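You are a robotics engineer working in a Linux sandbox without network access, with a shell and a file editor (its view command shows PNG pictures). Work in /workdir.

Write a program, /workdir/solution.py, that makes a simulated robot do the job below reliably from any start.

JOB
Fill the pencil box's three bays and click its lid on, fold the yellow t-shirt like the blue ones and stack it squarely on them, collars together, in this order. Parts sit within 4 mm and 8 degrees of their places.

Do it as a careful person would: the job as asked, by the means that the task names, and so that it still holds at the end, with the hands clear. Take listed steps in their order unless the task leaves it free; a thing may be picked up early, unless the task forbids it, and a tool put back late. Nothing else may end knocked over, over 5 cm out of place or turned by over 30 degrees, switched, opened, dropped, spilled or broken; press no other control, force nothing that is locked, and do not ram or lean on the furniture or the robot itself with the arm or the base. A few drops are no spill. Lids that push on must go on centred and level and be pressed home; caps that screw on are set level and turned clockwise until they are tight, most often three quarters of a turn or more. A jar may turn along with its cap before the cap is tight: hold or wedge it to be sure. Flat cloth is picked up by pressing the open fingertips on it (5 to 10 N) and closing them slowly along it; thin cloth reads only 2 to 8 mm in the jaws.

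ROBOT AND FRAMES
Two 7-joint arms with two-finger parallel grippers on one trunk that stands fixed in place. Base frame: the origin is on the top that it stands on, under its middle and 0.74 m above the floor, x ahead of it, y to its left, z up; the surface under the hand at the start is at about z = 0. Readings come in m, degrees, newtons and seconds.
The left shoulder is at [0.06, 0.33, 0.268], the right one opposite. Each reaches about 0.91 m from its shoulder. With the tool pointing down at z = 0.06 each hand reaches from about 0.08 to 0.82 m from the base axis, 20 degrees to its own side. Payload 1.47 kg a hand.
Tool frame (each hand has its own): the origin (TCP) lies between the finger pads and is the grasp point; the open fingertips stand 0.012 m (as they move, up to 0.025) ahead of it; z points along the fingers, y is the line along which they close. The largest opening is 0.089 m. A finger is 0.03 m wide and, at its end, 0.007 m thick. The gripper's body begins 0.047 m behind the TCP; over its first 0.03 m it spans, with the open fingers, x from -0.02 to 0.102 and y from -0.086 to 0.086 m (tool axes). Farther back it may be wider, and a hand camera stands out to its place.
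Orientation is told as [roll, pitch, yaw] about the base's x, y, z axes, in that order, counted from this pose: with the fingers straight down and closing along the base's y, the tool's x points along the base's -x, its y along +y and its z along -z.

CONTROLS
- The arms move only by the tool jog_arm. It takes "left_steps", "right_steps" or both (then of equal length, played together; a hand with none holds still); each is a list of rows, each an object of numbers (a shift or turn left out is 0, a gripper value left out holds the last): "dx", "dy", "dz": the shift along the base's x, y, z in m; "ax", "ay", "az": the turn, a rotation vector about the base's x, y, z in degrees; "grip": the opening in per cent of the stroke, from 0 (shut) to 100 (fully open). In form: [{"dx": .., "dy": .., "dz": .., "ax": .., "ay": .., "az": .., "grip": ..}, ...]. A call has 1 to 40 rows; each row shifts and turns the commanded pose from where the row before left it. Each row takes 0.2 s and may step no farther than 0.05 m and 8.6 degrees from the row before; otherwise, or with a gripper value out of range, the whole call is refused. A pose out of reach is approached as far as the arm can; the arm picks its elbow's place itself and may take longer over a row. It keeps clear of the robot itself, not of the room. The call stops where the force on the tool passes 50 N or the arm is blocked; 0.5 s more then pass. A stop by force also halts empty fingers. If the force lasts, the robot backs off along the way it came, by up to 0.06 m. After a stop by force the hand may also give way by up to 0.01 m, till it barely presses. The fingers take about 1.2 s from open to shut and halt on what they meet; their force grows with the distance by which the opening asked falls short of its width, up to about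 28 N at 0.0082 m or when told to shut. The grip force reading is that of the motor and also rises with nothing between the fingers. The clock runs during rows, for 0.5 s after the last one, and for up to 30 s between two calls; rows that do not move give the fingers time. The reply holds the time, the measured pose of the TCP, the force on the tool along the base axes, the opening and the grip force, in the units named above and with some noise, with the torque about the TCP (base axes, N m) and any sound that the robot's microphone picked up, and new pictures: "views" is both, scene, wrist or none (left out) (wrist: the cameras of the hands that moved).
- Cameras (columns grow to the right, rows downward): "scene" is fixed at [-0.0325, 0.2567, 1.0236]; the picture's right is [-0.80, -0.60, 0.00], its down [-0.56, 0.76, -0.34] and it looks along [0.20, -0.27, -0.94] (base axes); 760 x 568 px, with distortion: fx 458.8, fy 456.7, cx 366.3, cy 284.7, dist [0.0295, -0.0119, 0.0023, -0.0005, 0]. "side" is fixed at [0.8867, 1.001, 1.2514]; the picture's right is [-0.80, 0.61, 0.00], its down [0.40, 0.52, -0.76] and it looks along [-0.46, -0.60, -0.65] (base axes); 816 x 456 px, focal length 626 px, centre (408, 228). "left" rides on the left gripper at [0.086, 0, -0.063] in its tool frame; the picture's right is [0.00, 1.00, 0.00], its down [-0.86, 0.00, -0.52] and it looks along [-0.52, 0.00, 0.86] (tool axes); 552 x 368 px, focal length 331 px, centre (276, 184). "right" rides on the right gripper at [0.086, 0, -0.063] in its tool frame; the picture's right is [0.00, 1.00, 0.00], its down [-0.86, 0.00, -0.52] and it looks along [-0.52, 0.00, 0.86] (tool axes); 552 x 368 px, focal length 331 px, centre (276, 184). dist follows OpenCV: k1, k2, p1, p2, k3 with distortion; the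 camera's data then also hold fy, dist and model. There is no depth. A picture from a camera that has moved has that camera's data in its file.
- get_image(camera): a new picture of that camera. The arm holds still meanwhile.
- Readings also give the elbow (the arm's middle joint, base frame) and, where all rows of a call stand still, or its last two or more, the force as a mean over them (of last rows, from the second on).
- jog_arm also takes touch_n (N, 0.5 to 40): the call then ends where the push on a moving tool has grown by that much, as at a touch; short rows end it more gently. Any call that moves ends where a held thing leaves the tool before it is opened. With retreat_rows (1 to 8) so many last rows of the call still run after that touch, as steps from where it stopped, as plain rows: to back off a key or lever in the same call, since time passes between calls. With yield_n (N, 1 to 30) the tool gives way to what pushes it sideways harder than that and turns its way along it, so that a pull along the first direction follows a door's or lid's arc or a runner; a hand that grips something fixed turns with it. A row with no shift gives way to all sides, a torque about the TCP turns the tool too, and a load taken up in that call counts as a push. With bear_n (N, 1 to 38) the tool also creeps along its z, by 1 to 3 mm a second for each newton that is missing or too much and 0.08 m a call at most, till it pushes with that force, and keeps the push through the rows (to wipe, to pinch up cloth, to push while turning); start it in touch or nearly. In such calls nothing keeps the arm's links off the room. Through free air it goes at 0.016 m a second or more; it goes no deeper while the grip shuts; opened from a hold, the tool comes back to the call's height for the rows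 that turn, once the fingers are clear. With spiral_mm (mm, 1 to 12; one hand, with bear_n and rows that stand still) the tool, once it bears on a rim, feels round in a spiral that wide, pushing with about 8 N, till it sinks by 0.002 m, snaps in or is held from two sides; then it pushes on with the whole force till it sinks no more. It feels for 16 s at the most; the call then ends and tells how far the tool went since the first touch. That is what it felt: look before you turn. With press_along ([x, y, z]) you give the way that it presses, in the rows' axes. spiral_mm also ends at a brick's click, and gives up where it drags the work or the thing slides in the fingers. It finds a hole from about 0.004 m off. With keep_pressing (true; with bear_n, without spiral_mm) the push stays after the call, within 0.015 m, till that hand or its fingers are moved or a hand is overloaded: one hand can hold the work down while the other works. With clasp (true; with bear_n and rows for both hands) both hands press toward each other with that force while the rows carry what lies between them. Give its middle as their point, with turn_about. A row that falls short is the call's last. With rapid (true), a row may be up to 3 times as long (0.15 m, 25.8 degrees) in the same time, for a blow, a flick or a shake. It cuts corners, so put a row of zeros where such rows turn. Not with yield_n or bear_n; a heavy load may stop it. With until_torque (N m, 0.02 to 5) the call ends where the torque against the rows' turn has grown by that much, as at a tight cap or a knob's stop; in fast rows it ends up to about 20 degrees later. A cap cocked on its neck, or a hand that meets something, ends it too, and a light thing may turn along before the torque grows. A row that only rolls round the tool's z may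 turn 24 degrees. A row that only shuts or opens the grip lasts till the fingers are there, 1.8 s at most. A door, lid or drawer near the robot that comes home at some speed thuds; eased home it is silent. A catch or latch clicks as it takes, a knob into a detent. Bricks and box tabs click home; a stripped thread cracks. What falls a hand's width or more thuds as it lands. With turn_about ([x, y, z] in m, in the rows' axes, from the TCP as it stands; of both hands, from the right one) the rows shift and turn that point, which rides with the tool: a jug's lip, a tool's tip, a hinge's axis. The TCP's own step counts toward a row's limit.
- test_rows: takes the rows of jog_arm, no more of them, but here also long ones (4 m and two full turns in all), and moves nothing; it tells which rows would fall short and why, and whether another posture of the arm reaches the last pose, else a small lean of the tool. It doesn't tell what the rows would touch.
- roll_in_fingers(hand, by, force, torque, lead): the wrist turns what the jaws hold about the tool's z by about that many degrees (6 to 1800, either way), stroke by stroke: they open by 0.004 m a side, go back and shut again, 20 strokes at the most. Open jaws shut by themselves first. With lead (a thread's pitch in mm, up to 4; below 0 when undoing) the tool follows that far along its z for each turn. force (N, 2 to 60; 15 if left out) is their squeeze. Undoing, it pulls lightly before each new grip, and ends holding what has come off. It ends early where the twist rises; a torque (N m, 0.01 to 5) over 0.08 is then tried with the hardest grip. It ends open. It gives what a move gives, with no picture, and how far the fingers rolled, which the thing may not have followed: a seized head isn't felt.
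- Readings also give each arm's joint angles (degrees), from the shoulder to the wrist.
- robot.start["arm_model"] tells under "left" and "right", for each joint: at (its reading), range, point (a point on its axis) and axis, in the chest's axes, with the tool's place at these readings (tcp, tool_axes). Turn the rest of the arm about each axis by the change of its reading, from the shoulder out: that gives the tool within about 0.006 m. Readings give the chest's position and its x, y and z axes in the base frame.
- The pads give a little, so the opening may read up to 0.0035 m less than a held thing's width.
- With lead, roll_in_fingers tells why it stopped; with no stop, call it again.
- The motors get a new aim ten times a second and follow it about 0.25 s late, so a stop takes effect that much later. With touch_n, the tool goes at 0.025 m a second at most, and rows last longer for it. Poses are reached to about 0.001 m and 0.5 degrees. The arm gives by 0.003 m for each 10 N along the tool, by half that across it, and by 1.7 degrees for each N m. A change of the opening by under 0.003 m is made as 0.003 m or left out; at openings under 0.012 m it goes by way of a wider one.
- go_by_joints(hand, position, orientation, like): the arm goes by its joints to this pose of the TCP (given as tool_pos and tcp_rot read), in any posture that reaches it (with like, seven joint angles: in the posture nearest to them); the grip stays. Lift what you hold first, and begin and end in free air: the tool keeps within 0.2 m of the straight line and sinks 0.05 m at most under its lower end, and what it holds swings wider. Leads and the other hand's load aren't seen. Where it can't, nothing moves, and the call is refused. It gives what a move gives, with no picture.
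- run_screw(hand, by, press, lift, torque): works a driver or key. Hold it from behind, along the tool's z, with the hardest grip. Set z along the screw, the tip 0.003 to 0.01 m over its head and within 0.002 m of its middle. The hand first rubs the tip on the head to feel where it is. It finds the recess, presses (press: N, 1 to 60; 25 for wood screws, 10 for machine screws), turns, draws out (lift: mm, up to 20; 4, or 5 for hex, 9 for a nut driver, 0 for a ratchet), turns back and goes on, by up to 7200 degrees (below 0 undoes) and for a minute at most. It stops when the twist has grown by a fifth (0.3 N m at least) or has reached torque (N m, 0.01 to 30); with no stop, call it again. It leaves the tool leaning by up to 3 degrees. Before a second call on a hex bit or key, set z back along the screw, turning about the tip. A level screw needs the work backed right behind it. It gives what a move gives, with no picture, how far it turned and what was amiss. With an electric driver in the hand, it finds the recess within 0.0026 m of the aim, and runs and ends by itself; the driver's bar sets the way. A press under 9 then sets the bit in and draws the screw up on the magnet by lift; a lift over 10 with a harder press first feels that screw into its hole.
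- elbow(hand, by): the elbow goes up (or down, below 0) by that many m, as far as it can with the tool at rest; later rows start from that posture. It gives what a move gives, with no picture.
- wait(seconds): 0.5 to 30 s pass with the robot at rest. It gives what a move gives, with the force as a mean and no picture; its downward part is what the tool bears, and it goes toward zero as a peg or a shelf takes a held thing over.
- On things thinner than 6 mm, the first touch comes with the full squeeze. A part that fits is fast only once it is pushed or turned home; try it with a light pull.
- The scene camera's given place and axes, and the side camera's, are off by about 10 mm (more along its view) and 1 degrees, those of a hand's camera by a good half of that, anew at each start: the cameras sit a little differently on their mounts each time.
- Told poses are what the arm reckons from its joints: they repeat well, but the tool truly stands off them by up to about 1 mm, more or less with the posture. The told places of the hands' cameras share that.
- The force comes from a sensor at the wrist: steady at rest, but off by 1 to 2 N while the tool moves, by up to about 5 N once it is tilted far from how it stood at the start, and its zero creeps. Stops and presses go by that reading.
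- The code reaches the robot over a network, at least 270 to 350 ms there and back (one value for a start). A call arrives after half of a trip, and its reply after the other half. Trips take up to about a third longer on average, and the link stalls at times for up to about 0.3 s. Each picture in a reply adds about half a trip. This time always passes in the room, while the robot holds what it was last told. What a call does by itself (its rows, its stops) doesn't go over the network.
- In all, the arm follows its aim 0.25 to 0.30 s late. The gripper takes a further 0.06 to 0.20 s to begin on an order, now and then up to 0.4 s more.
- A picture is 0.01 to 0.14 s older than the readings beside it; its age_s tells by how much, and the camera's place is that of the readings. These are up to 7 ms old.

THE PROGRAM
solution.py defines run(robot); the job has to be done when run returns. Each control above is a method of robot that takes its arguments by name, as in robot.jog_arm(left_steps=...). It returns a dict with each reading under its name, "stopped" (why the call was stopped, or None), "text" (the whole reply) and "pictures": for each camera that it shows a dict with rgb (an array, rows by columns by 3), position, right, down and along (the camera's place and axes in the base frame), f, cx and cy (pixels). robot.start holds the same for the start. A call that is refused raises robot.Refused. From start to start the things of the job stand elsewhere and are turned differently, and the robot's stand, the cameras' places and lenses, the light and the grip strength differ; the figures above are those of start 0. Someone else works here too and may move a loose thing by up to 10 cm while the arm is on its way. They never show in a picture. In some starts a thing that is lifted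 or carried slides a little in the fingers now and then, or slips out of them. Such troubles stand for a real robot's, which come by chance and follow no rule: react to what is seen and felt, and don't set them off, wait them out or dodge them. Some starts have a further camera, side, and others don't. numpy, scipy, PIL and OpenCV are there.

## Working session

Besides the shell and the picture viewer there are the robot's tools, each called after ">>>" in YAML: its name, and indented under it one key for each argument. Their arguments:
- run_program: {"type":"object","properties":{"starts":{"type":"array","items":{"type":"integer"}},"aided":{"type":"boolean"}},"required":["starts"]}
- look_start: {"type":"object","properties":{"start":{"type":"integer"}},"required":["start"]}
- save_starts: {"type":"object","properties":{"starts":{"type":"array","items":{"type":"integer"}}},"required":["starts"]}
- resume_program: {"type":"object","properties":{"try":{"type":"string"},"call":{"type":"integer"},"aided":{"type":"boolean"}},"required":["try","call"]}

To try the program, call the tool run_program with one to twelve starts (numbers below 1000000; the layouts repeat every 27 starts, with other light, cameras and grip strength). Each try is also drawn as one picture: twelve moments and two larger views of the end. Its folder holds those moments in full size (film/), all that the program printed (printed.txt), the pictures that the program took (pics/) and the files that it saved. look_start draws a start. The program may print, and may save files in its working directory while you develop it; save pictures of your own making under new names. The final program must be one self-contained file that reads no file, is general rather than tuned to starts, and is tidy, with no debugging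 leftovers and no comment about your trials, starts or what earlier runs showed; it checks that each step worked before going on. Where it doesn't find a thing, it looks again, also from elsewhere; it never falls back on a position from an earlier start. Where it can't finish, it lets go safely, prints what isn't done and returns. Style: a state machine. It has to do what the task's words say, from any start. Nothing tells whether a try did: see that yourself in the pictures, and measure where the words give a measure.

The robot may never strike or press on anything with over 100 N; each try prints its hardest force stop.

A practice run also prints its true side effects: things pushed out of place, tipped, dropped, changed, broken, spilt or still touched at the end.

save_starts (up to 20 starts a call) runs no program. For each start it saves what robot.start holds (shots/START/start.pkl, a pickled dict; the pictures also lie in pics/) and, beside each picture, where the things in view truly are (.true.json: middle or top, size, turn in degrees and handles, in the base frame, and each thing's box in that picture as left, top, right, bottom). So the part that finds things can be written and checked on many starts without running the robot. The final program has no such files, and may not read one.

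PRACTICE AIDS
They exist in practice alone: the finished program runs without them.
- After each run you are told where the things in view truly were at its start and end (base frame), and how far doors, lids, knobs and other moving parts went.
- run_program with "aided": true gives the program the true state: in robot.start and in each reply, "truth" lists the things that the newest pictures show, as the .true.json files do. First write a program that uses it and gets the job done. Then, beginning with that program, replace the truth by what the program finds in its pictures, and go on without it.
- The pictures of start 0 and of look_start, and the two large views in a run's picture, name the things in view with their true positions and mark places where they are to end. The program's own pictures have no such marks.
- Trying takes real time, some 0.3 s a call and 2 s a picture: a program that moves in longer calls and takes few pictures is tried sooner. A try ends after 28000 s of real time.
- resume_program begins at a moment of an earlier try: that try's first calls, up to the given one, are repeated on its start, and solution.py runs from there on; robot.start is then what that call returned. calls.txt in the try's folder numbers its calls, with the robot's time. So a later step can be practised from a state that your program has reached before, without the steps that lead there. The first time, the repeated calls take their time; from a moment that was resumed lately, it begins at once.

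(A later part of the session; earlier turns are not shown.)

```bash
cd /workdir && cat src/40_desk.py
```

```text
# ---------------------------------------------------------------- filling and closing the pencil box

def holding_pose(item, xy, side, lean, bottom):
    """The tool's pose when it holds an item by the middle, with the item's underside at the height bottom."""
    drawn_back = np.interp(item.span, [0.035, 0.05, 0.065, 0.089], [-0.001, 0.001, 0.004, 0.011])
    return tip_pose(at_height(xy, bottom + item.grip_height - drawn_back), side, (heading(side) * lean).T)


class Desk:
    """Knows where the school things lie, and moves them."""
    HOVER = 0.075

    def __init__(self, rig, bench, board):
        self.rig, self.bench, self.board = rig, bench, board
        self.box = self.overview = None
        self.places = {}
        self.hands = []  # those whose cameras are calibrated
        self.seated = set()
        self.hemmed_in = set()
        self.holding = None

    def ground(self, xy, margin=0.0):
        """The height of what things lie on at a point; the board counts as larger by the margin."""
        if self.box and (np.abs(self.box.into(xy)) < BOX_HALF).all():
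            return FLOOR_HEIGHT
        return BOARD_HEIGHT if np.abs(self.board.into(xy)).max() < BOARD_SIZE / 2 + margin else 0.0

    # looking

    def locate(self, view, item, near, within):
        """The place of an item near a point, or None. Patches of the shirts don't count."""
        for place in sightings(view, item, near, within, self.ground):
            if all(segment_distance(at_height(place.xy, 0.0), a, b) > radius + 0.04 for a, b, radius in self.rig.heaps.values()):
                return place
        return None

    def tints_bay(self, view, item):
        top = grid_points(bay_of(item, self.box), (item.length / 2, item.width / 2), 0.001)
        return view.sample(view.mask(item.colour), at_height(top, FLOOR_HEIGHT + item.height)).mean() > 0.06

    def shows_in_bay(self, view, item):
        """Whether a close picture shows the item in its bay; in glare, some of its colour there has to do."""
        bay = bay_of(item, self.box)
        seen = self.locate(view, item, bay.xy, 0.13)
        self.places[item.name] = seen or bay
        return same_place(seen, bay, 0.0035, 12) if seen else self.tints_bay(view, item)

    def box_is_there(self, view):
        """Whether a picture taken past a held thing shows the box's rims, or all its filling, where they were."""
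        box, shares = fit_box(view, self.box)
        return shares.sum() > 2.5 and same_place(box, self.box, 0.005, 3) or all(self.tints_bay(view, item) for item in ITEMS)

    def set_box(self, box):
        """A filled box looks much the same either way round, so it keeps the nearer heading."""
        self.box = Place(box.xy, self.box.angle + wrap(box.angle - self.box.angle, np.pi)) if self.seated else box

    def note(self, view, within=0.45):
        """Remember the items that a wide picture shows, and give their names."""
        found = {item.name: place for item in ITEMS + [LID] if (place := self.locate(view, item, self.board.xy, within))}
        self.places.update(found)
        return set(found)

    def search(self, names):
        """Look over the bench from one place after another till the named things have shown."""
        missing = set(names)
        for offset in ((0, -0.05), (0, -0.18), (0, 0.16), (-0.16, 0), (0.18, -0.05), (0.3, 0.2)):
            try:
                view = look(self.rig, ring(self.board.out(offset), 0.2), 0.45)
            except Refusal:
                continue
            if offset == (0, -0.05) or not self.overview:
                self.overview, self.board = view, find_board(view, self.board.xy) or self.board
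            if box := find_box(view, self.board.xy, 0.34):
                self.set_box(box)
                missing.discard("pencil box")
            missing -= self.note(view)
            if not missing:
                return
        missing -= self.note(self.rig.picture("scene"), 0.8)
        if missing:
            raise Setback("nowhere to be seen: " + ", ".join(sorted(missing)))

    def calibrate(self, hand):
        """Find how the hand's camera sits. Only hands for which that works out handle the school things."""
        views, radial = [], angle_of(self.box.xy - self.rig.arms[hand].shoulder[:2])
        for distance, slant, side in ((0.34, 0, -1.6), (0.25, 0.3, -0.5), (0.25, -0.3, 0.6), (0.2, 0, 1.6)):
            try:
                views.append(look(self.rig, box_outline(self.box), distance, [hand],
                                  slant=heading(radial + np.pi / 2) * slant, side=radial + np.pi + side))
            except Refusal:
                continue
        mounting, agreeing = find_mounting(views or [self.rig.picture(hand)], self.box.xy)
        if agreeing >= 3:
            self.rig.mountings[hand] = mounting
            self.hands.append(hand)

    def close_look(self, hand, item):
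        old = self.places.pop(item.name)
        for slant in SLANTS:
            view = look(self.rig, at_height(item.footprint(old), item.height), 0.17 + 0.3 * item.length, [hand], slant=slant)
            if place := self.locate(view, item, old.xy, 0.13):
                self.places[item.name] = place
                break
        if not place or np.linalg.norm(place.xy - old.xy) > 0.025:
            raise Setback("the %s is no longer where it was" % item.name)

    def look_at_box(self, hand, slants=SLANTS):
        old = self.box
        for slant in slants:
            view = look(self.rig, box_outline(old), 0.2, [hand], slant=slant)
            unmoved, shares = fit_box(view, old)
            box = unmoved if self.seated and shares.sum() > 8 else find_box(view, old.xy, 0.04)
            if box and np.linalg.norm(box.xy - old.xy) < 0.03:
                self.set_box(box)
                return view
        self.search(["pencil box"])
        raise Setback("the pencil box is no longer where it was")

    def misplaced(self):
        """The names of the items that looks from above don't show in their bays."""
        unproven = ITEMS
        for first in range(len(SLANTS)):
            view = self.look_at_box(self.hands[0], SLANTS[first:] + SLANTS[:first])
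            unproven = [item for item in unproven if not self.shows_in_bay(view, item)]
            if not unproven:
                break
        return {item.name for item in unproven}

    # planning

    def plan_move(self, hand, item, target):
        """A way to take an item from where it lies to a place. The tags hold the camera's side and the tool's lean."""
        source = self.places[item.name]
        flips, leans = (g.ravel() for g in np.meshgrid([0, np.pi], np.linspace(-1, 1, 7) * item.most_lean))
        sides = source.angle + item.turn + flips
        spots = source.xy - (heading(sides) * leans).T * 0.1
        first = (*holding_pose(item, spots, sides, leans, self.HOVER), 12 * np.abs(leans), np.column_stack([sides, leans]))

        def beside_target(pose, tag):
            turned, across = (g.ravel() for g in np.meshgrid(target.angle + item.turn + np.array([0, np.pi]), [0.085, -0.085]))
            spots = target.out(np.column_stack([0 * across, across]))
            return (*holding_pose(item, spots, turned, tag[1], self.HOVER), 0.1 * np.abs(wrap(turned - tag[0])),
                    np.column_stack([turned, np.full(4, tag[1])]))

        def over(place, bottom, back=0.0):
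            return lambda pose, tag: (*holding_pose(item, place.xy - heading(tag[0]) * tag[1] * back, tag[:1], tag[1], bottom),
                                      np.zeros(1), tag[None])

        stages = [over(source, 0.0), over(source, self.HOVER, 0.1), beside_target,
                  over(target, 0.04), over(target, 0.005), over(target, self.HOVER)]
        self.rig.cargo = item.length / 2
        plan = self.rig.plan(hand, first, stages)
        if not plan or plan.cost > 2.5:
            plan = self.rig.plan(hand, first, stages, width=40, wild=60) or plan
        self.rig.cargo = 0.0
        return plan

    def best_hand(self, item, target):
        plans = [plan for hand in self.hands if (plan := self.plan_move(hand, item, target))]
        return min(plans, key=lambda plan: plan.cost).hand if plans else None

    def room(self, item, spots):
        """How far spots lie from the bench's edges and from all that stands on it, but for this item and the board."""
        along, back = self.bench.into(spots).T
        gaps = [along, back, BENCH[2, 1] - back, LID.distance(self.box, spots)]
        gaps += [other.distance(self.places[other.name], spots) for other in ITEMS + [LID]
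                 if other.name != item.name and other.name in self.places]
        gaps += [segment_distance(at_height(spots, 0.05), a, b) - radius - 0.06
                 for a, b, radius in self.rig.posts() + list(self.rig.heaps.values())]
        return np.min(gaps, 0)

    def free_places(self, item):
        """Bare, level places for an item, nearest to the box first."""
        spots = grid_points(Place(self.box.xy, self.bench.angle), 0.4, 0.025).reshape(-1, 2)
        off_board = np.linalg.norm(np.maximum(np.abs(self.board.into(spots)) - BOARD_SIZE / 2, 0), axis=1)
        spots = spots[np.minimum(self.room(item, spots), off_board) > item.length / 2 + 0.02]
        spots = spots[np.argsort(np.linalg.norm(spots - self.box.xy, axis=1))]
        return [Place(spot, self.box.angle) for spot in spots[:60:5]]

    # handling

    def feel_down(self, hand, depth, force=3.0, step=0.0015):
        """Lower the hand till it touches. Gives how far it sank before the touch."""
        height = self.rig.pose(hand)[0][2]
        self.rig.shift(hand, -UP * depth, step, touch_n=force)
        return height - self.rig.pose(hand)[0][2]

    def feel_top(self, hand, highest):
        """The height of what lies under the shut fingertips; they come back up afterwards."""
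        rig, start = self.rig, self.rig.pose(hand)
        rig.grip(hand, 0.0)
        rig.shift(hand, UP * (highest + 0.003 - tip_height(rig.pose(hand))))
        self.feel_down(hand, highest - 0.008)
        top = tip_height(rig.pose(hand))
        rig.follow(hand, [start])
        return top

    def outline(self, item):
        return outline_points(item.footprint(self.places[item.name]), 0.005)[0]

    def lies_level(self, item):
        middle, grounds = self.ground(self.places[item.name].xy), [self.ground(point, 0.003) for point in self.outline(item)]
        return FLOOR_HEIGHT not in grounds + [middle] and max(grounds) == middle

    def check_held(self, hand, item):
        if not -0.005 < self.rig.width(hand) - item.span < 0.0035:
            raise Setback("the %s is not properly in the fingers" % item.name)

    def pick(self, plan, item, level):
        rig, hand, place = self.rig, plan.hand, self.places[item.name]
        rig.take_up([plan])
        rig.settle_on(hand, plan.poses[0])
        seen = self.locate(rig.picture(hand), item, place.xy, 0.13)
        if seen and level and not same_place(seen, place, 0.006, 12):
            self.places[item.name] = seen
            raise Setback("the %s is no longer where it was" % item.name)
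        bottom = self.ground(place.xy) if level else max(self.feel_top(hand, item.height + 0.03) - item.height - 0.002, 0)
        rig.grip(hand, item.span + (0.008 if level else 0.012))
        bite = item.height - item.grip_height
        above = plan.poses[1][0] + UP * (bottom + bite + 0.012), plan.poses[1][1]
        rig.settle_on(hand, above)
        if self.feel_down(hand, bite + 0.012, 4.0, 0.003) < 0.01 + (bite if level else bite / 2):
            self.hemmed_in.add(item.name)
            raise Setback("something is in the way of the fingers at the %s" % item.name)
        self.holding = hand
        rig.jog({hand: [grip_row(item.span - 0.001), grip_row(0.0), {}]})
        self.check_held(hand, item)
        unhindered(rig.follow(hand, [above, plan.poses[2]], 0.02))
        unhindered(rig.follow(hand, [plan.poses[3]], 0.035))
        self.check_held(hand, item)

    def let_go(self, plan, item):
        self.rig.jog({plan.hand: [{"dz": 0.0007}, grip_row(item.span + 0.006), {}]})
        self.holding = None
        self.rig.follow(plan.hand, [plan.poses[-1]], 0.02)

    def set_down(self):
        """Put what a hand still holds on what lies under it."""
        hand, self.holding = self.holding, None
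        if hand and self.rig.width(hand) > 0.005:
            self.feel_down(hand, tip_height(self.rig.pose(hand)), 3.0, 0.004)
            self.rig.grip(hand, self.rig.width(hand) + 0.008)

    def make_room(self, item):
        """Part an item from what it lies against, if anything. One that lies in its cradle stays, and its neighbour goes."""
        self.hemmed_in.discard(item.name)
        outline = self.outline(item)
        if self.room(item, outline).min() > 0.022:
            return
        if item is GLUE and self.ground(self.places[item.name].xy) == BOARD_HEIGHT:
            loose = [other for other in ITEMS + [LID] if other.name in self.places.keys() - self.seated - {item.name}]
            item = min(loose, key=lambda other: other.distance(self.places[other.name], outline).mean())
        self.pull_away(item)

    def pull_away(self, item):
        """With the shut fingertips on an item, draw it to where it has more room."""
        place, outline = self.places[item.name], self.outline(item)
        shifts = heading(place.angle + np.radians(np.arange(0, 360, 30))).T * 0.035
        shift = max(shifts, key=lambda way: sum(np.minimum(self.room(item, outline + way * f), 0.03).sum() for f in (0.5, 1)))
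        top = self.ground(place.xy) + item.height
        action = Action(self.rig, [Stroke(place.xy, place.angle, [(place.xy + shift, top, 0.0, None)], 1.0, height=top)])
        action.approach().descend(0.0, [0.03])
        self.feel_down(action.hands[0], 0.034, 2.0, 0.003)
        action.slide(2.5)
        self.places[item.name] = Place(place.xy + shift, place.angle)

    def lay_aside(self, item):
        """Put an item on a bare place, from which it can be taken squarely."""
        for item, target in product([item, *item.awkward_grips()], self.free_places(item)):
            hand = self.best_hand(item, target)
            if hand:
                break
        else:
            self.hemmed_in.add(item.name)
            raise Setback("no hand can take the %s" % item.name)
        self.close_look(hand, item)
        plan = self.plan_move(hand, item, target)
        if not plan:
            raise Setback("no way to move the %s" % item.name)
        self.pick(plan, item, self.lies_level(item))
        unhindered(self.rig.follow(hand, [plan.poses[4]]))
        self.feel_down(hand, 0.046, 3.0, 0.002)
        self.places[item.name] = target
        self.let_go(plan, item)

    def lower_into_box(self, plan, item):
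        """Lower the held item past the box's rims, feeling round a little where it catches on them."""
        rig, hand, bay = self.rig, plan.hand, bay_of(item, self.box)
        rig.settle_on(hand, plan.poses[3])
        if not self.box_is_there(rig.picture(hand)):
            return False
        position, axes = plan.poses[5]
        position = position + UP * (RIM_HEIGHT - 0.002)
        unhindered(rig.follow(hand, [plan.poses[4]]))
        rig.settle_on(hand, (position + UP * 0.012, axes))
        if self.feel_down(hand, 0.012) < 0.0105:
            return False
        for offset in ((0, 0), (1.6, 0), (-1.6, 0), (0, 1.2), (0, -1.2), (3.4, 0), (-3.4, 0)):
            rig.settle_on(hand, (position + at_height(bay.out(np.array(offset) / 1000) - bay.xy, 0.0), axes))
            self.check_held(hand, item)
            if self.feel_down(hand, 0.0135, 3.0, 0.001) > 0.0052:
                return True
            rig.shift(hand, UP * (position[2] - rig.pose(hand)[0][2]))
        return False

    def put_on_box(self, item):
        """Take an item to its place in or on the box and let go of it there. Gives the hand, which stays over it.

        An item that can't be taken squarely where it lies is only brought to a better place; that gives None."""
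        if item.name not in self.places.keys() - self.hemmed_in:
            self.search([item.name])
        if item.name in self.hemmed_in:
            self.make_room(item)
        hand = self.best_hand(item, bay_of(item, self.box))
        if hand:
            self.close_look(hand, item)
        if not hand or not self.lies_level(item):
            return self.lay_aside(item)
        self.look_at_box(hand)
        plan = self.plan_move(hand, item, bay_of(item, self.box))
        if not plan:
            return self.lay_aside(item)
        self.pick(plan, item, True)
        if not self.lower_into_box(plan, item):
            self.rig.follow(hand, [plan.poses[k] for k in (6, 3, 2)])
            raise Setback("the %s did not go into its place" % item.name)
        self.places[item.name] = bay_of(item, self.box)
        self.let_go(plan, item)
        return hand

    def press_lid(self, along):
        """Press on the lid with shut fingertips. Gives the height of its top afterwards."""
        rig = self.rig
        action = Action(rig, [Stroke(self.box.out((along, 0)), self.box.angle, [], 1.5, height=CLOSED_HEIGHT)])
        action.approach().descend(0.0, [0.014])
        hand = action.hands[0]
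        self.feel_down(hand, 0.02, 3.0, 0.002)
        action.jog([{}] * 10, bear_n=30, press_along=DOWN)
        rig.shift(hand, UP * (CLOSED_HEIGHT + 0.01 - tip_height(rig.pose(hand))))
        self.feel_down(hand, 0.016, 2.0, 0.001)
        top = tip_height(rig.pose(hand))
        action.withdraw(action.last)
        return top
```

```bash
cd /workdir && cat src/30_room.py src/32_box.py && cat exp/dev.py && cat b.sh && cat exp/side.py && ls exp tools
```

```text
# ---------------------------------------------------------------- the room

# The top of the bench, anticlockwise, in a frame at its front left corner. Walls run along its back and both ends.
BENCH = np.array([(0, 0), (1.2, 0), (1.2, 0.8), (-0.165, 0.8), (-0.165, 0.15), (0, 0.15)])


def walls_round(bench):
    along, back = heading(bench.angle), heading(bench.angle + np.pi / 2)
    return [(normal, normal @ bench.out(point)) for normal, point in ((along, BENCH[3]), (-back, BENCH[3]), (-along, (1.33, 0)))]


def heap_capsule(middle):
    return at_height(middle, 0.0), at_height(middle, 0.03), 0.085


def find_heap(view, otherwise):
    """The middle of the yellow shirt in a picture of the whole bench."""
    patches = view.blobs("shirt", 0.03, step=0.004)
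    return patches[0].mean(0) if patches and len(patches[0]) > 250 else otherwise


def outline_points(corners, spacing):
    """Points along a closed anticlockwise outline, and the outward normal at each."""
    points, normals = [], []
    for a, b in zip(corners, np.roll(corners, -1, 0)):
        count = max(int(np.linalg.norm(b - a) / spacing), 1)
        points.append(a + np.outer((np.arange(count) + 0.5) / count, b - a))
        normals.append(np.tile(turn2(-np.pi / 2) @ unit(b - a), (count, 1)))
    return np.concatenate(points), np.concatenate(normals)


def find_board(view, near=None):
    """The board of the school things, headed toward the robot: the wooden square that the lid lies by."""
    if near is None:
        lids = [points for points in view.blobs("teal", 0.02, step=0.004) if 150 < len(points) < 1200]
        if not lids:
            return None
        near = lids[0].mean(0)
    points = grid_points(Place(near, 0), 0.3, 0.002)
    wood = view.sample(view.mask("wood"), at_height(points, BOARD_HEIGHT)) > 0.5
    wood = cv2.morphologyEx(wood.astype(np.uint8), cv2.MORPH_OPEN, disc(1))
    count, labels = cv2.connectedComponents(cv2.dilate(wood, disc(8)))
    if count < 2:
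        return None
    points = points[labels * wood == 1 + np.argmax(np.bincount((labels * wood).ravel())[1:])]
    place, size = rectangle(points, 0.2)
    if not (0.15 < size[0] < 0.2 and size[1] > 0.08):
        return None
    short = max(BOARD_SIZE - size[1], 0) / 2 * np.sign(place.into(near)[1])
    middle = place.out((0, short))
    return Place(middle, angle_of(-middle) + wrap(place.angle - angle_of(-middle), np.pi / 2))


def find_bench(views, guess):
    """The place near the guess at which the bench's outline lies on steps from bright to dark."""
    step, search = 0.004, 30
    points, normals = outline_points(BENCH, 0.012)
    middle = (BENCH.min(0) + BENCH.max(0)) / 2
    half = np.round(np.ptp(BENCH, axis=0) / 2 / step + search + 4) * step
    inside, outside = (np.round((points + normals * s - middle + half) / step).astype(int) for s in (-0.005, 0.005))
    best = (-np.inf, guess)
    for angle in guess.angle + np.radians(np.arange(-10, 10.1, 0.5)):
        frame = Place(guess.out(middle), angle)
        grid = at_height(grid_points(frame, half, step), 0.0)
        score = np.zeros((2 * search + 1,) * 2)
        for view in views:
            gray = view.sample(view.gray, grid)
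            gray = np.log(np.where(cv2.erode(gray, disc(1)) > 0, gray, np.nan))
            windows = np.lib.stride_tricks.sliding_window_view(gray, score.shape)
            bright, dark = (windows[at[:, 1] - search, at[:, 0] - search] for at in (inside, outside))
            score += np.nansum(np.clip(bright - dark, -0.1, 0.2), 0)
        row, column = np.unravel_index(np.argmax(score), score.shape)
        if score.max() > best[0]:
            best = score.max(), Place(frame.out((np.array([column, row]) - search) * step - middle), angle)
    return best[1]


# ---------------------------------------------------------------- the pencil box, and the hand cameras' true mounting

# The outline of the right open finger as the hand camera sees it, in the tool frame.
FINGER = np.array([(0.0147, 0.051, 0.012), (0.0147, 0.045, 0.012), (-0.015, 0.045, 0.012), (-0.015, 0.045, -0.015)])
MOUNTING_SPREAD = np.array([0.007] * 3 + [0.005] * 3)


def bay_corners(bay):
    x0, y0, x1, y1 = bay
    return np.array([(x0, y0), (x1, y0), (x1, y1), (x0, y1)])


def box_edges(view, box):
    """The inner edges of the rims as pairs of pixels, each with its darker side on its left."""
    corners = view.project(at_height(box.out([bay_corners(bay) for bay in BAYS.values()]), RIM_HEIGHT))
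    return np.stack([corners, np.roll(corners, -1, 1)], 2).reshape(-1, 2, 2)


def finger_edges(mounting):
    camera = dict(zip(("right", "down", "along"), CAMERA_AXES.T), position=CAMERA_PLACE, f=330.8, cx=276, cy=184, rgb=None)
    corners = View(camera, mounting).project([FINGER, FINGER[::-1] * [1, -1, 1]])
    return np.stack([corners[:, :-1], corners[:, 1:]], 2).reshape(-1, 2, 2)


def edge_normals(edges):
    along = edges[:, 1] - edges[:, 0]
    return along @ [[0, 1], [-1, 0]] / np.linalg.norm(along, axis=1, keepdims=True)


def trace(view, edges, reach):
    """Where the picture steps from dark to bright within reach of the edges: edge numbers and pixels."""
    counts = (np.linalg.norm(edges[:, 1] - edges[:, 0], axis=1) / 3).astype(int) + 1
    which = np.repeat(np.arange(len(edges)), counts)
    share = np.concatenate([np.linspace(0.15, 0.85, count) for count in counts])[:, None]
    starts, normals = edges[which, 0] * (1 - share) + edges[which, 1] * share, edge_normals(edges)[which]
    offsets = np.arange(-reach - 2, reach + 2.01, 0.125)
    pixels = starts[:, None] + normals[:, None] * offsets[:, None]
    values = ndimage.map_coordinates(view.gray, [pixels[..., 1], pixels[..., 0]], order=1, cval=np.nan)
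    slope = np.nan_to_num(ndimage.gaussian_filter1d(values, 5, axis=1, order=1))[:, 16:-16]
    peak = slope.argmax(1)
    found = (slope.max(1) > 0.002) & (peak > 0) & (peak < slope.shape[1] - 1)
    return which[found], pixels[found, peak[found] + 16]


def off_edges(edges, which, pixels):
    return ((pixels - edges[which, 0]) * edge_normals(edges)[which]).sum(1)


def trace_box(view, box, reach):
    which, pixels = trace(view, box_edges(view, box), reach)
    seen = picture_margin(pixels) > -10
    return which[seen], pixels[seen]


def fit_box(view, box):
    """The box's place from its rims, starting at a rough one, and the share of each rim edge that fits."""
    for reach in (4, 2.5, 2):
        traced = trace_box(view, box, reach)
        if len(traced[0]) < 30:
            return box, np.zeros(12)
        fit = optimize.least_squares(lambda p: off_edges(box_edges(view, Place(p, p[2])), *traced), [*box.xy, box.angle],
                                     loss="cauchy", f_scale=0.6, x_scale=[0.001, 0.001, 0.01])
        box = Place(fit.x, fit.x[2])
    edges = box_edges(view, box)
    wanted = np.linalg.norm(edges[:, 1] - edges[:, 0], axis=1) / 3 + 0.5
    return box, np.bincount(traced[0][np.abs(fit.fun) < 1.3], minlength=12) / wanted


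def find_box(view, near, within):
    """The pencil box, found by the pattern of its bright rims; None if it doesn't show."""
    step = 0.0015
    points = grid_points(Place(near, 0), within + 0.08, step)
    gray = view.sample(view.gray, at_height(points, RIM_HEIGHT))
    gray = cv2.GaussianBlur(np.log(np.where(gray > 0, gray, 1) + 0.1), (0, 0), 0.7)
    lines = np.minimum(cv2.morphologyEx(gray, cv2.MORPH_TOPHAT, disc(3)), 0.3)
    patch = grid_points(Place((0, 0), 0), 0.08, step)
    inner = (slice(len(patch) // 2, -(len(patch) // 2)),) * 2
    spread = np.sqrt(cv2.blur(lines ** 2, patch.shape[:2]) - cv2.blur(lines, patch.shape[:2]) ** 2 + 1e-4)[inner]
    found = []
    for angle in np.radians(np.arange(0, 180, 3)):
        local = Place((0, 0), angle).into(patch)
        rims = (np.abs(local) < BOX_HALF).all(-1)
        for bay in BAYS.values():
            rims &= ~((local > bay[:2]) & (local < bay[2:])).all(-1)
        rims = cv2.GaussianBlur(rims.astype(np.float32), (0, 0), 0.9)
        match = cv2.matchTemplate(lines, (rims - rims.mean()) / rims.std() / rims.size, cv2.TM_CCORR) / spread
        found.append((match.max(), Place(points[inner].reshape(-1, 2)[match.argmax()], angle)))
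    score, box = max(found, key=lambda entry: entry[0])
    box, shares = max((fit_box(view, Place(box.xy, box.angle + turn)) for turn in (0, np.pi)), key=lambda f: f[1].sum())
    return box if score > 0.3 and np.median(shares) > 0.6 else None


def fit_fingers(views):
    """The mounting of a hand camera as far as its view of the open fingers tells it, and the fingers' traced edges."""
    mounting = np.zeros(6)
    for reach in (45, 20, 8, 3):
        traced = [np.concatenate(part) for part in zip(*(trace(view, finger_edges(mounting), reach) for view in views))]
        mounting = optimize.least_squares(lambda m: np.r_[off_edges(finger_edges(m), *traced), 8 * m / MOUNTING_SPREAD],
                                          mounting, loss="soft_l1", f_scale=reach / 6, x_scale=0.01).x
    return mounting, traced


def find_mounting(views, near):
    """How a hand camera truly sits, so that its fingers and the box near a point fit all its pictures.

    Gives the mounting and the number of pictures that agree with it."""
    mounting, fingers = fit_fingers(views)
    views = [View(view.picture, mounting) for view in views]
    seen = [(view, box) for view in views if (box := find_box(view, near, 0.05))]
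    if not seen:
        return mounting, 0
    rims = [(view.picture, trace_box(view, box, 2)) for view, box in seen]

    def rim_misses(p):
        return [off_edges(box_edges(View(picture, p[:6]), Place(p[6:], p[8])), *traced) for picture, traced in rims]

    def misses(p):
        return np.concatenate([off_edges(finger_edges(p[:6]), *fingers), *rim_misses(p), 3 * p[:6] / MOUNTING_SPREAD])

    fit = optimize.least_squares(misses, np.r_[mounting, seen[0][1].xy, seen[0][1].angle], loss="soft_l1", x_scale=0.01).x
    return fit[:6], sum(np.percentile(np.abs(miss), 80) < 2.5 for miss in rim_misses(fit))

# ======== development wrapper
import time, pickle, os, sys, builtins, traceback
np.set_printoptions(precision=3,suppress=True,legacy='1.25',linewidth=250)
_T0=time.time(); MOCK='START' in os.environ
_LOG=sys.stdout if MOCK else open('log.txt','w',buffering=1)
def log(*a): builtins.print(*a,file=_LOG)
START=int(os.environ['START']) if MOCK else int(os.getcwd().split('start')[-1].split('_')[0])
Place.__repr__=lambda s:'(%.3f, %.3f, %.1f)'%(*s.xy,np.degrees(wrap(s.angle)))
Item.__repr__=lambda s:s.name
_call=Rig.call; _n=[0]; FILM=[False]
def _logged(self,control,**a):
    t=time.time(); _n[0]+=1
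    try: r=_call(self,control,**a)
    except Setback as e:
        log('  #%d'%_n[0],e); raise
    if MOCK: return r
    hs=[h for h in HANDS if a.get('hand')==h or h+'_steps' in a]
    log('  #%d %s real %.1f (%.0f) t=%s'%(_n[0],control,time.time()-t,time.time()-_T0,r.get('time_s')),(r.get('stopped') or '')[:90],*[(h[0],r[h+'_tool_pos'],r[h+'_wrist_force'],r[h+'_gripper_width']) for h in hs if h+'_tool_pos' in r])
    if r.get('heard'): log('HEARD',_n[0],r['heard'])
    with open('calls.pkl','ab') as f: pickle.dump((control,a,{k:v for k,v in r.items() if k!='pictures'}),f)
    return r
Rig.call=_logged
def tap(cls,name,tag,after=None):
    f=getattr(cls,name) if cls else globals()[name]
    def g(*a,**k):
        r=f(*a,**k); log(tag,*(after(r,*a,**k) if after else [r])); return r
    if cls: setattr(cls,name,g)
    else: globals()[name]=g
class _P(pickle.Pickler):
    def persistent_id(s,o):
        if o is s.robot: return 'robot'
        if isinstance(o,type) and o.__module__==Job.__module__: return o.__name__
class _U(pickle.Unpickler):
    def persistent_load(s,i): return s.robot if i=='robot' else globals()[i]
def _state(name):
    f=getattr(Job,name)
    def g(self):
        log('STATE',name,self.visits[name],'call',_n[0],'real %.0f'%(time.time()-_T0),'t',self.rig.now.get('time_s'))
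        if not MOCK:
            with open('state_%03d_%s.pkl'%(_n[0],name),'wb') as o: p=_P(o); p.robot=self.rig.robot; now=self.rig.now; self.rig.now=None; p.dump(self); self.rig.now=now
        try: return f(self)
        except Setback as e: log('SETBACK',name,e); raise
        except Exception: log('ERROR',traceback.format_exc()); raise
    setattr(Job,name,g)
for _name in Job.STATES: _state(_name)
def rel(a,b): return '(%.3f, %.3f, %.1f)'%(*b.into(a.xy),np.degrees(wrap(a.angle-b.angle)))
tap(None,'plan_strokes','PLANS',lambda plans,rig,strokes:[[(p.hand[0],round(float(p.cost),1),int(np.degrees(wrap(angle_of(p.poses[1][1][:,1])+np.pi/2-k.ridge,np.pi))),[int(np.degrees(np.arccos(min(1,-a[2,2])))) for _,a in p.poses[2:-1]]) for p,k in zip(plans,strokes)]])
tap(None,'find_bench','BENCH',lambda b,*a:[b.into((0,0)),round(np.degrees(b.angle),1)]); tap(None,'find_board','BOARD'); tap(Desk,'pull_away','PULL',lambda r,d,i:[i])
tap(Desk,'feel_top','TOP',lambda r,*a:['%.4f'%r]); tap(Desk,'press_lid','LIDTOP',lambda r,*a:['%.4f'%r]); tap(Desk,'misplaced','MISPLACED')
tap(Shape,'is_spread','SPREAD',lambda r,s,f:[r,s.flanks(f,0.03,0.13),'area %.3f'%s.area,s.whole])
tap(Shape,'is_flat','FLAT',lambda r,s,f:[r,s.collar(f).tolist() and s.collar(f).ravel()])
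tap(None,'side_fold','SIDE',lambda r,f,p,t:[p]); tap(None,'half_fold','HALF',lambda r,f,p,l:[p,'%.3f'%l])
tap(Shape,'packet','PACKET',lambda r,s,f:[r[0],r[1],'%.3f'%(s.area/r[1].prod()),s.whole])
tap(None,'pile_place','PILE',lambda r,p:[r,rectangle(p,0.3)[1]])
tap(Laundry,'misfit','ONPILE',lambda r,L:['%.3f'%r,rel(L.frame,L.pile),L.size])
tap(None,'tugging','TUG',lambda r,f,*a:[f.into(r.point),f.into(r.waypoints[0][0])])
tap(None,'spreading','CUFF',lambda r,c,s,bed:[rel(c,bed)])
def resume(robot,path):
    with open(path,'rb') as f: u=_U(f); u.robot=robot; job=u.load()
    job.rig.now=dict(robot.start); name=os.path.basename(path)[10:-4]; job.visits[name]-=1; job.visits['survey']=0
    job.survey=lambda:name
    return job
#!/bin/bash
cd /workdir; cat src/[0-8]*.py exp/dev.py "$@" > solution.py
_run=run
def run(robot):
    job=Job(robot); job.run()
    L=job.laundry
    if L and L.pile and not MOCK:
        for a in (0.6,-2.2):
            with suppress(Setback):
                look(job.rig,ring(L.pile.xy,0.12,0.05),0.3,slant=heading(L.pile.angle+a)*1.3); log('SLANT')
exp:
c1.py
c2.py
c3.py
c4.py
c5.py
cb.py
cl.py
dev.py
e1.py
e2.py
e3.py
e4.py
e5.py
e6.py
e7.py
p1.py
side.py
v22.py

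tools:
__pycache__
calls.py
cam.py
env.py
lg.sh
looks.py
m.py
mid.py
mock.py
mock2.py
mont.py
moved.py
nulltest.py
off.py
onpile.py
pic.sh
pinch.py
room.py
routes.py
shots.py
stage.py
sub.py
summ.py
trace.py
```

```bash
cd /workdir && cat src/50_shape.py src/55_folds.py src/60_laundry.py
```

```text
# ---------------------------------------------------------------- seeing the shirts

# Half of the yellow shirt lying flat: x runs from the middle of the hem to the collar, y to the side.
HEM, ARMPIT, CUFF_LOW, CUFF, SHOULDER, COLLAR, NAPE = HALF_SHIRT = np.array(
    [(0, 0.157), (0.255, 0.157), (0.243, 0.198), (0.322, 0.254), (0.392, 0.135), (0.437, 0.052), (0.424, 0)])
SHIRT = np.vstack([HALF_SHIRT * [1, -1], HALF_SHIRT[-2::-1]])
SIDES = np.array([1, -1])
PILE_SIZE, PILE_HEIGHT = np.array([0.229, 0.189]), 0.048


class Shape:
    """The outline of the yellow shirt on a level plane, as one picture shows it."""
    STEP = 0.0015

    def __init__(self, view, near, z):
        grid = grid_points(Place(near, 0), 0.45, self.STEP)
        mask = (view.sample(view.mask("shirt"), at_height(grid, z)) > 0.5).astype(np.uint8)
        mask = cv2.morphologyEx(cv2.morphologyEx(mask, cv2.MORPH_OPEN, disc(2)), cv2.MORPH_CLOSE, disc(3))
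        outlines = cv2.findContours(mask, cv2.RETR_EXTERNAL, cv2.CHAIN_APPROX_NONE)[0]
        outline = max(outlines, key=cv2.contourArea, default=None)
        if outline is None or cv2.contourArea(outline) * self.STEP ** 2 < 0.012:
            raise Setback("the yellow shirt is not in view")
        self.view, self.origin = view, grid[0, 0]
        self.mask = cv2.drawContours(0 * mask, [outline], 0, 1, -1)
        self.points = grid[self.mask > 0]
        self.edge = self.origin + outline[:, 0] * self.STEP
        self.middle, self.area = self.points.mean(0), len(self.points) * self.STEP ** 2
        self.whole = (picture_margin(view.project(at_height(self.edge, z)), 18) < 2).mean() < 0.02

    def covers(self, points):
        cells = np.clip(np.round((points - self.origin) / self.STEP).astype(int), 0, len(self.mask) - 1)
        return self.mask[cells[..., 1], cells[..., 0]] > 0

    def tip(self, frame, direction, near=(0, 0), within=np.inf):
        """The farthest point of the outline along a direction, among those near a point; all in a frame."""
        edge = frame.into(self.edge)
        return edge[np.argmax(edge @ direction - 100 * np.maximum(np.linalg.norm(edge - near, axis=1) - within, 0))]

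    def flanks(self, frame, first, last):
        """Where the outline runs on the left and on the right of the frame's axis, between two distances along it."""
        x, y = frame.into(self.edge).T
        return np.percentile(np.r_[y[(x > first) & (x < last)], 0.0], [75, 25])

    def collar(self, frame):
        return np.array([self.tip(frame, (1, 0.1 * side), COLLAR * (1, side), 0.05) for side in SIDES])

    def hem_corner(self, frame, side):
        """Where to take hold of a corner of the hem."""
        return self.tip(frame, (-1, side)) + (0.014, -side * 0.015)

    def cuff_corner(self, frame, side):
        """Where to take hold of a sleeve."""
        cuff, cloth = self.tip(frame, (0.25, side), CUFF * (1, side), 0.13), frame.into(self.points)
        return cuff + unit(cloth[np.linalg.norm(cloth - cuff, axis=1) < 0.03].mean(0) - cuff) * 0.019

    def shoulder_corner(self, frame, side):
        """Where to take hold of a shoulder once the sides are folded in."""
        return self.tip(frame, (1, side * 2.0)) - (0.012, side * 0.014)

    def body(self, frame):
        """The frame of the spread shirt, from its sides and hem, starting at a rough one."""
        left, right = (frame.out(self.tip(frame, (-1, side * 0.6))) for side in SIDES)
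        frame = Place((left + right) / 2, angle_of(left - right) - np.pi / 2)
        for _ in range(2):
            x, y = frame.into(self.edge).T
            sides = [(x > 0.04) & (x < 0.2) & (np.abs(side * y - HEM[1]) < 0.04) for side in SIDES]
            hem = (np.abs(x) < 0.06) & (np.abs(y) < 0.11)
            if min(part.sum() for part in (*sides, hem)) < 40:
                break
            slope, offset = np.mean([np.polyfit(x[side], y[side], 1) for side in sides], 0)
            frame = Place(frame.out((np.median(x[hem]), offset)), frame.angle + np.arctan(slope))
        return frame

    def is_spread(self, frame):
        """Whether the shirt's lower half lies open."""
        filled = self.covers(grid_points(Place(frame.out((0.11, 0)), frame.angle), (0.08, 0.12), 0.01)).mean()
        return filled > 0.93 and abs(np.ptp(self.flanks(frame, 0.03, 0.13)) - 2 * HEM[1]) < 0.04

    def is_flat(self, frame):
        """Whether the collar and both shoulders lie out too."""
        return self.collar(frame)[:, 0].min() > 0.412 and self.covers(frame.out([(0.388, 0.1), (0.388, -0.1)])).all()

    def aligned(self, frame):
        """The frame from the middle of the hem to that of the collar, starting at a rough one; sides may be folded in."""
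        flanks = self.flanks(frame, 0.03, 0.13)
        unfolded = flanks * SIDES > 0.13
        offset = (flanks - SIDES * 0.155)[unfolded].mean() if unfolded.any() else flanks.mean()
        x, y = frame.into(self.edge).T
        hem = frame.out((np.percentile(x[np.abs(y - offset) < 0.06], 22), offset))
        return Place(hem, angle_of(frame.out(self.collar(frame).mean(0)) - hem))

    def packet(self, frame):
        """The frame at the middle of the folded shirt, headed toward the collar as a rough one is, and its size."""
        angle = frame.angle + wrap(rectangle(self.points)[0].angle - frame.angle, np.pi / 2)
        frame, size = extents(self.points, angle)
        x, y = frame.into(self.edge).T
        flanks = [(np.abs(x / size[0] + 0.07) < 0.32) & (y * side > 0) for side in SIDES]
        spine = (np.abs(y / size[1]) < 0.36) & (x < 0)
        slopes = [np.polyfit(x[part], y[part], 1)[0] for part in flanks] + [-np.polyfit(y[spine], x[spine], 1)[0]]
        frame, size = extents(self.points, angle + np.clip(np.mean(slopes), -0.2, 0.2))
        return Place(frame.out((0, frame.into(self.middle)[1])), frame.angle), size

    def corners(self, radius=0.022):
        """The outline's sharp points, each as a place that is headed into the cloth."""
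        rim = heading(np.radians(np.arange(0, 360, 4))).T
        inside = np.mean([self.covers(self.edge[:, None] + rim * radius * f) for f in (0.5, 0.75, 1)], 0)
        share = ndimage.gaussian_filter1d(inside.mean(1), 1, mode="wrap")
        sharp = (share == ndimage.minimum_filter1d(share, 21, mode="wrap")) & (share < 0.38)
        return [Place(point, angle_of(weights @ rim)) for point, weights in zip(self.edge[sharp], inside[sharp])]


def blue_cloth(view, near):
    """The points of the biggest blue patch at the height of the pile's top; none if there is only a speck."""
    patches = view.blobs("blue", PILE_HEIGHT - 0.006, near, 0.33, 0.0015, 0.02)
    return patches[0] if patches and len(patches[0]) > 1500 else None


def pile_place(points):
    """The pile of blue shirts, headed toward its collars: the end whose corners slope away. None if it doesn't show whole."""
    place, size = rectangle(points, 0.3)
    if np.abs(size - PILE_SIZE + 0.015).max() > 0.02:
        return None
    x, y = place.into(points).T
    in_corner = (np.abs(x) > size[0] / 2 - 0.025) & (np.abs(y) > size[1] / 2 - 0.03)
    return Place(place.xy, place.angle + np.pi * (x[in_corner].sum() > 0))


# ---------------------------------------------------------------- the strokes that fold a shirt
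# The fingers open before the last waypoint of each, so that the cloth runs out of them and lies down flat.

# Ways up for the hem, as (distance past the fold in the shirt's top, height). The low one leaves the sleeves lying.
LOW_LIFT = [(-0.2, 0.14), (-0.05, 0.24), (0.03, 0.25), (-0.02, 0.305)]
HIGH_LIFT = [(-0.29, 0.15), (-0.13, 0.3), (0.01, 0.39), (-0.09, 0.325)]
SQUARE_ENOUGH = 0.018
BITE = 0.026  # how much of the folded edge the fingers take
CLIMB, TOW_LEAN = [(0.13, 0.11), (0.0, 0.11)], 0.75


def spreading(cuff, side, bed):
    """Lift a cuff's corner till the shirt hangs free, then lay the shirt down on the bed, hem first."""
    inward = bed.angle - side * np.pi / 2
    turn, start = wrap(inward - cuff.angle), cuff.out((0.019, 0))
    track = [(bed.out((x, side * y)), z, turn, UPRIGHT) for x, y, z in
             ((0.04, 0.217, 0.41), (0.075, 0.232, 0.32), (0.21, 0.232, 0.17), (0.345, 0.232, 0.014), (0.345, 0.24, 0.02))]
    return Stroke(start, cuff.angle + np.pi / 2, [((2 * start + track[0][0]) / 3, 0.28, turn / 2, UPRIGHT)] + track, 0.5, hover=0.12)


def hem_lift(frame, corners, fold, bed, way):
    """Hang the shirt up by its hem, so that its top falls flat, and lay it back on the bed."""
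    half = np.linalg.norm(corners[0] - corners[1]) / 2
    strokes = []
    for (x, y), side in zip(corners, SIDES):
        up = [(frame.out((fold + dx, y)), z) for dx, z in way]
        down = [(bed.out((to, side * (half + out))), z) for to, out, z in
                ((0.21, 0, 0.26), (0.11, 0, 0.15), (0.045, 0, 0.06), (0.018, 0, 0.012), (0, 0.015, 0.014))]
        strokes.append(Stroke(frame.out((x, y)), frame.angle + side * 0.7, [(*point, 0.0, UPRIGHT) for point in up + down], 0.35))
    return strokes


def arch(frame, start, end, rise, lean, last_height, trail):
    """Waypoints that swing a point of the cloth over a fold line; the fingers come to point back at the fold."""
    start, end = frame.out([start, end])
    half, back = np.linalg.norm(start - end) / 2, unit(start - end)
    return [(start + (end - start) * f, 0.012 + (last_height - 0.012) * f + half * rise * h, 0.0, back * lean * f)
            for f, h in ((0.2, 0.65), (0.5, 1.0), (0.8, 0.6), (1.0, 0.0))] + [(end - back * trail, last_height + 0.002, 0.0, back * lean)]


def side_fold(frame, point, trail):
    """Fold a point of the shirt's side over the crease, which runs a little inward toward the hem."""
    side = np.sign(point[1])
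    crease = Place((0, side * 0.088), side * 0.04)
    end = crease.out(crease.into(point) * (1, -1))
    return Stroke(frame.out(point), frame.angle + side * 0.1, arch(frame, point, end, 0.75, 0.8, 0.014 + 0.022 * point[0], trail),
                  0.25 + point[0])


def half_fold(frame, point, line):
    """Take a shoulder over a line to the hem, and so much farther that the fold is drawn tight and the sleeves stay inside."""
    (x, y), drag = point, 0.085
    way = arch(frame, (x + drag, y), (2 * line - x + drag, y), 0.65, 0.6, 0.024, 0.035)
    way[0] = frame.out((x + 0.015, y)), 0.17, 0.0, UPRIGHT
    return Stroke(frame.out(point), frame.angle + np.pi / 2, way, lean=heading(frame.angle - np.pi / 2) * 0.35 * np.sign(y))


def towing(frame, length, pile, gate):
    """Draw the folded shirt by its folded edge up onto the pile, from the collars' end; if there is a gate, through that."""
    turn, ahead, back = wrap(pile.angle - frame.angle), heading(frame.angle) * 0.3, heading(pile.angle) * TOW_LEAN
    start = frame.out((BITE - SCOOP - length / 2, 0))
    way = [(start, 0.055, 0.0, ahead)]
    if gate:
        turn += 0.1
        way += [(gate.out((0.02, 0)), 0.1, 0.0, ahead), ((gate.out((-0.1, 0)) + pile.out((0.17, 0))) / 2, 0.12, turn / 2, ahead),
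                (pile.out((0.1, 0)), 0.12, turn, back), (pile.out((0.0, 0)), 0.11, turn, back)]
    else:
        turn += 0.06
        way += [(pile.out((x, 0)), z, turn, back) for x, z in CLIMB]
    way += [(pile.out((x - length / 2, 0)), PILE_HEIGHT + z, turn, back) for x, z in ((0.021, 0.018), (-0.004, 0.022))]
    return Stroke(start, frame.angle + np.pi / 2, way, 0.0)


def tugging(frame, size, pile):
    """Draw the folded shirt square on the pile, by the point of its rim that has farthest to go outward."""
    rim, normals = outline_points(SQUARE * (size / 2 - 0.022), 0.045)
    ways = frame.into(pile.out(rim)) - rim
    usable = (normals[:, 0] < 0.5) & (np.abs(pile.into(frame.out(rim))) < PILE_SIZE / 2 - 0.015).all(1)
    k = np.argmax((ways * normals).sum(1) + np.linalg.norm(ways, axis=1) / 2 + usable)
    turn, height = wrap(pile.angle - frame.angle), PILE_HEIGHT + 0.018
    way = [(pile.out(rim[k] + normals[k] * out), height, turn, UPRIGHT) for out in (0.0, 0.016)]
    return Stroke(frame.out(rim[k]), frame.angle + angle_of(normals[k]) + np.pi / 2, way, 0.2, height=PILE_HEIGHT + 0.004)


# ---------------------------------------------------------------- folding and stacking the yellow shirt

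class Laundry:
    """Knows where the yellow shirt and the pile lie, and works on the shirt.

    The shirt is folded on the bed: a stretch of the bench that both hands reach. Where the robot stands between the bed
    and the pile, the folded shirt passes through a gate between the mast and an arm's column."""

    def __init__(self, rig, heap):
        self.rig, self.middle = rig, heap
        self.bench = self.gate = self.bed = self.pile = self.frame = self.size = None

    def choose_bed(self, bench):
        self.bench = bench
        mast, column = bench.into((0, 0))[0], self.rig.arms["right"].shoulder[:2]
        self.gate = Place(column * 0.43, angle_of(column) + np.pi / 2) if mast > BENCH[1, 0] / 2 else None
        away, back, angle = (-0.51, 0.55, -15) if self.gate else (0.585, 0.535, 188)
        self.frame = self.bed = Place(bench.out((mast + away, back)), bench.angle + np.radians(angle))

    # looking

    def see(self, outline, distance, z=0.004):
        """The shirt's shape, expected within an outline; looked for from other places if it doesn't show whole."""
        shape, points = None, at_height(outline, z)
        for slant in SLANTS:
            try:
                shape = Shape(look(self.rig, points, distance, slant=slant), points.mean(0), z)
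                self.middle = shape.middle
                if shape.whole:
                    break
            except Setback:
                self.middle = find_heap(self.rig.picture("scene"), self.middle)
            points, distance = points + at_height(self.middle, z) - points.mean(0), min(distance + 0.08, 0.56)
        if not shape:
            raise Setback("the yellow shirt is nowhere to be seen")
        return shape

    def see_spread(self):
        return self.see(self.frame.out(SHIRT * 1.04 - (0.01, 0)), 0.53)

    def see_packet(self, ground):
        """Look at the folded shirt. Its frame is now at its middle, headed toward the collar."""
        shape = self.see(ring(self.frame.xy, 0.165), 0.36, ground + 0.012)
        self.frame, self.size = shape.packet(self.frame)
        return shape

    def set_pile(self, pile):
        self.pile = pile
        self.rig.heaps["pile"] = (*at_height(pile.out([(-0.06, 0), (0.06, 0)]), -0.1), 0.17)

    def look_at_pile(self, near):
        """A picture that shows the whole pile near a point, or None."""
        for slant in SLANTS[:1] + SLANTS:
            view = look(self.rig, ring(near, 0.17, PILE_HEIGHT), 0.36, slant=slant)
            points = blue_cloth(view, near)
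            if points is None:
                break
            if pile := pile_place(points):
                self.set_pile(pile)
                return view
            near = points.mean(0)
        return None

    def find_pile(self, bench):
        """Look where the scene camera shows blue cloth, and then along the bench. Gives a picture of the pile."""
        hints = [points.mean(0) for points in self.rig.picture("scene").blobs("blue", PILE_HEIGHT, step=0.004) if len(points) > 1200]
        for near in hints + list(bench.out(list(product((1.0, 0.6, 0.2), (0.2, 0.55))))):
            with suppress(Refusal):
                if view := self.look_at_pile(near):
                    return view
        raise Setback("the blue shirts are nowhere to be seen")

    # handling

    def work(self, strokes, halts=()):
        action = Action(self.rig, strokes).approach()
        action.pinch(0.027)
        action.carry(0.027, halts=halts)

    def fetch(self):
        """Drag the heap to the middle of the bed, turned so that each hand has one of its ends. False if it is there already."""
        shape = self.see(ring(self.middle, 0.16), 0.38, 0.02)
        via, goal, turn = ((0.21, -0.02), (0.33, 0.09), 0.0) if self.gate else ((0.282, 0.133), (0.26, 0), -1.05)
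        via, goal = self.bed.out([via, goal])
        self.rig.heaps["shirt"] = heap_capsule(shape.middle)
        if np.linalg.norm(shape.middle - goal) < 0.07:
            return False
        left = min(np.linalg.norm(shape.middle - goal) / np.linalg.norm(via - goal), 1)
        way = [(goal + (via - goal) * left, 0.03, 0.0, UPRIGHT), (goal, 0.03, turn * left, UPRIGHT)]
        action = Action(self.rig, [Stroke(shape.middle, self.bench.angle + 0.35, way, 1.5, height=0.03, hover=0.11)]).approach()
        action.descend(0.06, (0.02, 0.0))
        action.shut([grip_row(0.0)])
        action.carry(0.06, step=0.03, trailing=0)
        self.middle, self.rig.heaps["shirt"] = goal, heap_capsule(goal)
        return True

    def spread(self):
        """Open the heap out by the two corners that lie farthest apart: the cuffs."""
        corners = self.see(ring(self.middle, 0.16), 0.38).corners()
        if len(corners) < 2:
            raise Setback("the heap shows no corners to take it by")
        ends = max(product(corners, repeat=2), key=lambda pair: np.linalg.norm(pair[0].xy - pair[1].xy))
        ends = sorted(ends, key=lambda end: -self.bed.into(end.xy)[1])
        self.work([spreading(end, side, self.bed) for end, side in zip(ends, SIDES)])
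        self.rig.heaps.pop("shirt", None)
        self.frame = self.bed

    def lift_by_hem(self, shape, high):
        frame = self.frame
        fold = min(shape.tip(frame, (1, 0), (0.3, 0), 0.07)[0], frame.into(self.bed.out((0.39, 0)))[0])
        corners = [shape.hem_corner(frame, side) for side in SIDES]
        self.work(hem_lift(frame, corners, fold, self.bed, HIGH_LIFT if high else LOW_LIFT), () if high else (1, 2, 3, 4))
        self.frame = self.bed

    def fold_side(self):
        """Fold in what stands out at one side. False if both sides are in."""
        shape = self.see_spread()
        self.frame = frame = shape.aligned(self.frame)
        for side in SIDES:
            corners = (shape.hem_corner(frame, side), 0.006), (shape.cuff_corner(frame, side), 0.035)
            if strokes := [side_fold(frame, point, trail) for point, trail in corners if point[1] * side > 0.1 + 0.05 * point[0]]:
                self.work(strokes)
                return True
        return False

    def fold_half(self):
        shape = self.see(self.frame.out(list(product((-0.02, 0.45), (-0.12, 0.12)))), 0.45, 0.008)
        self.frame = frame = shape.aligned(self.frame)
        line = shape.collar(frame)[:, 0].mean() - 0.245
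        self.work([half_fold(frame, shape.shoulder_corner(frame, side), line) for side in SIDES])
        self.frame = Place(frame.out((line - 0.035, 0)), frame.angle + np.pi)

    def line_up(self):
        """Slide the folded shirt to where the way onto the pile begins. False if it is there already."""
        lane, distance = (self.gate, 0.24) if self.gate else (self.pile, 0.3)
        goal = Place(lane.out((distance, 0)), lane.angle)
        turn = wrap(goal.angle - self.frame.angle)
        if abs(turn) < 0.1 and np.linalg.norm(goal.xy - self.frame.xy) < 0.018:
            return False
        way = [(goal.out((-0.03, 0)), 0.01, turn, None)]
        action = Action(self.rig, [Stroke(self.frame.out((-0.03, 0)), self.frame.angle, way, 0.8, height=0.01)]).approach()
        action.descend(WIDE_OPEN, (0.02, 0.003, -0.008))
        action.slide(4)
        self.frame = goal
        return True

    def stack(self):
        action = Action(self.rig, [towing(self.frame, self.size[0], self.pile, self.gate)]).approach()
        action.scoop(heading(self.frame.angle))
        action.carry(0.04, step=0.035)
        self.frame = self.pile

    def misfit(self):
        """Look at the shirt on the pile. Gives how far its corners are from lying square and centred, at the most."""
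        points = blue_cloth(self.see_packet(PILE_HEIGHT).view, self.pile.xy)
        if points is not None:
            bounds = np.percentile(self.pile.into(points), [1, 99], axis=0)
            self.set_pile(Place(self.pile.out((bounds - np.clip(bounds, -PILE_SIZE / 2, PILE_SIZE / 2)).sum(0)), self.pile.angle))
        corners = SQUARE * self.size / 2
        return np.abs(self.pile.into(self.frame.out(corners)) - corners).max()

    def reaches_pile(self):
        return (np.abs(self.pile.into(self.frame.out((0.03 - self.size[0] / 2, 0)))) < PILE_SIZE / 2 + (0.0, 0.02)).all()

    def tug(self):
        action = Action(self.rig, [tugging(self.frame, self.size, self.pile)]).approach()
        action.pinch(0.045, 5)
        action.carry(0.04, step=0.025)
        self.frame = self.pile
```

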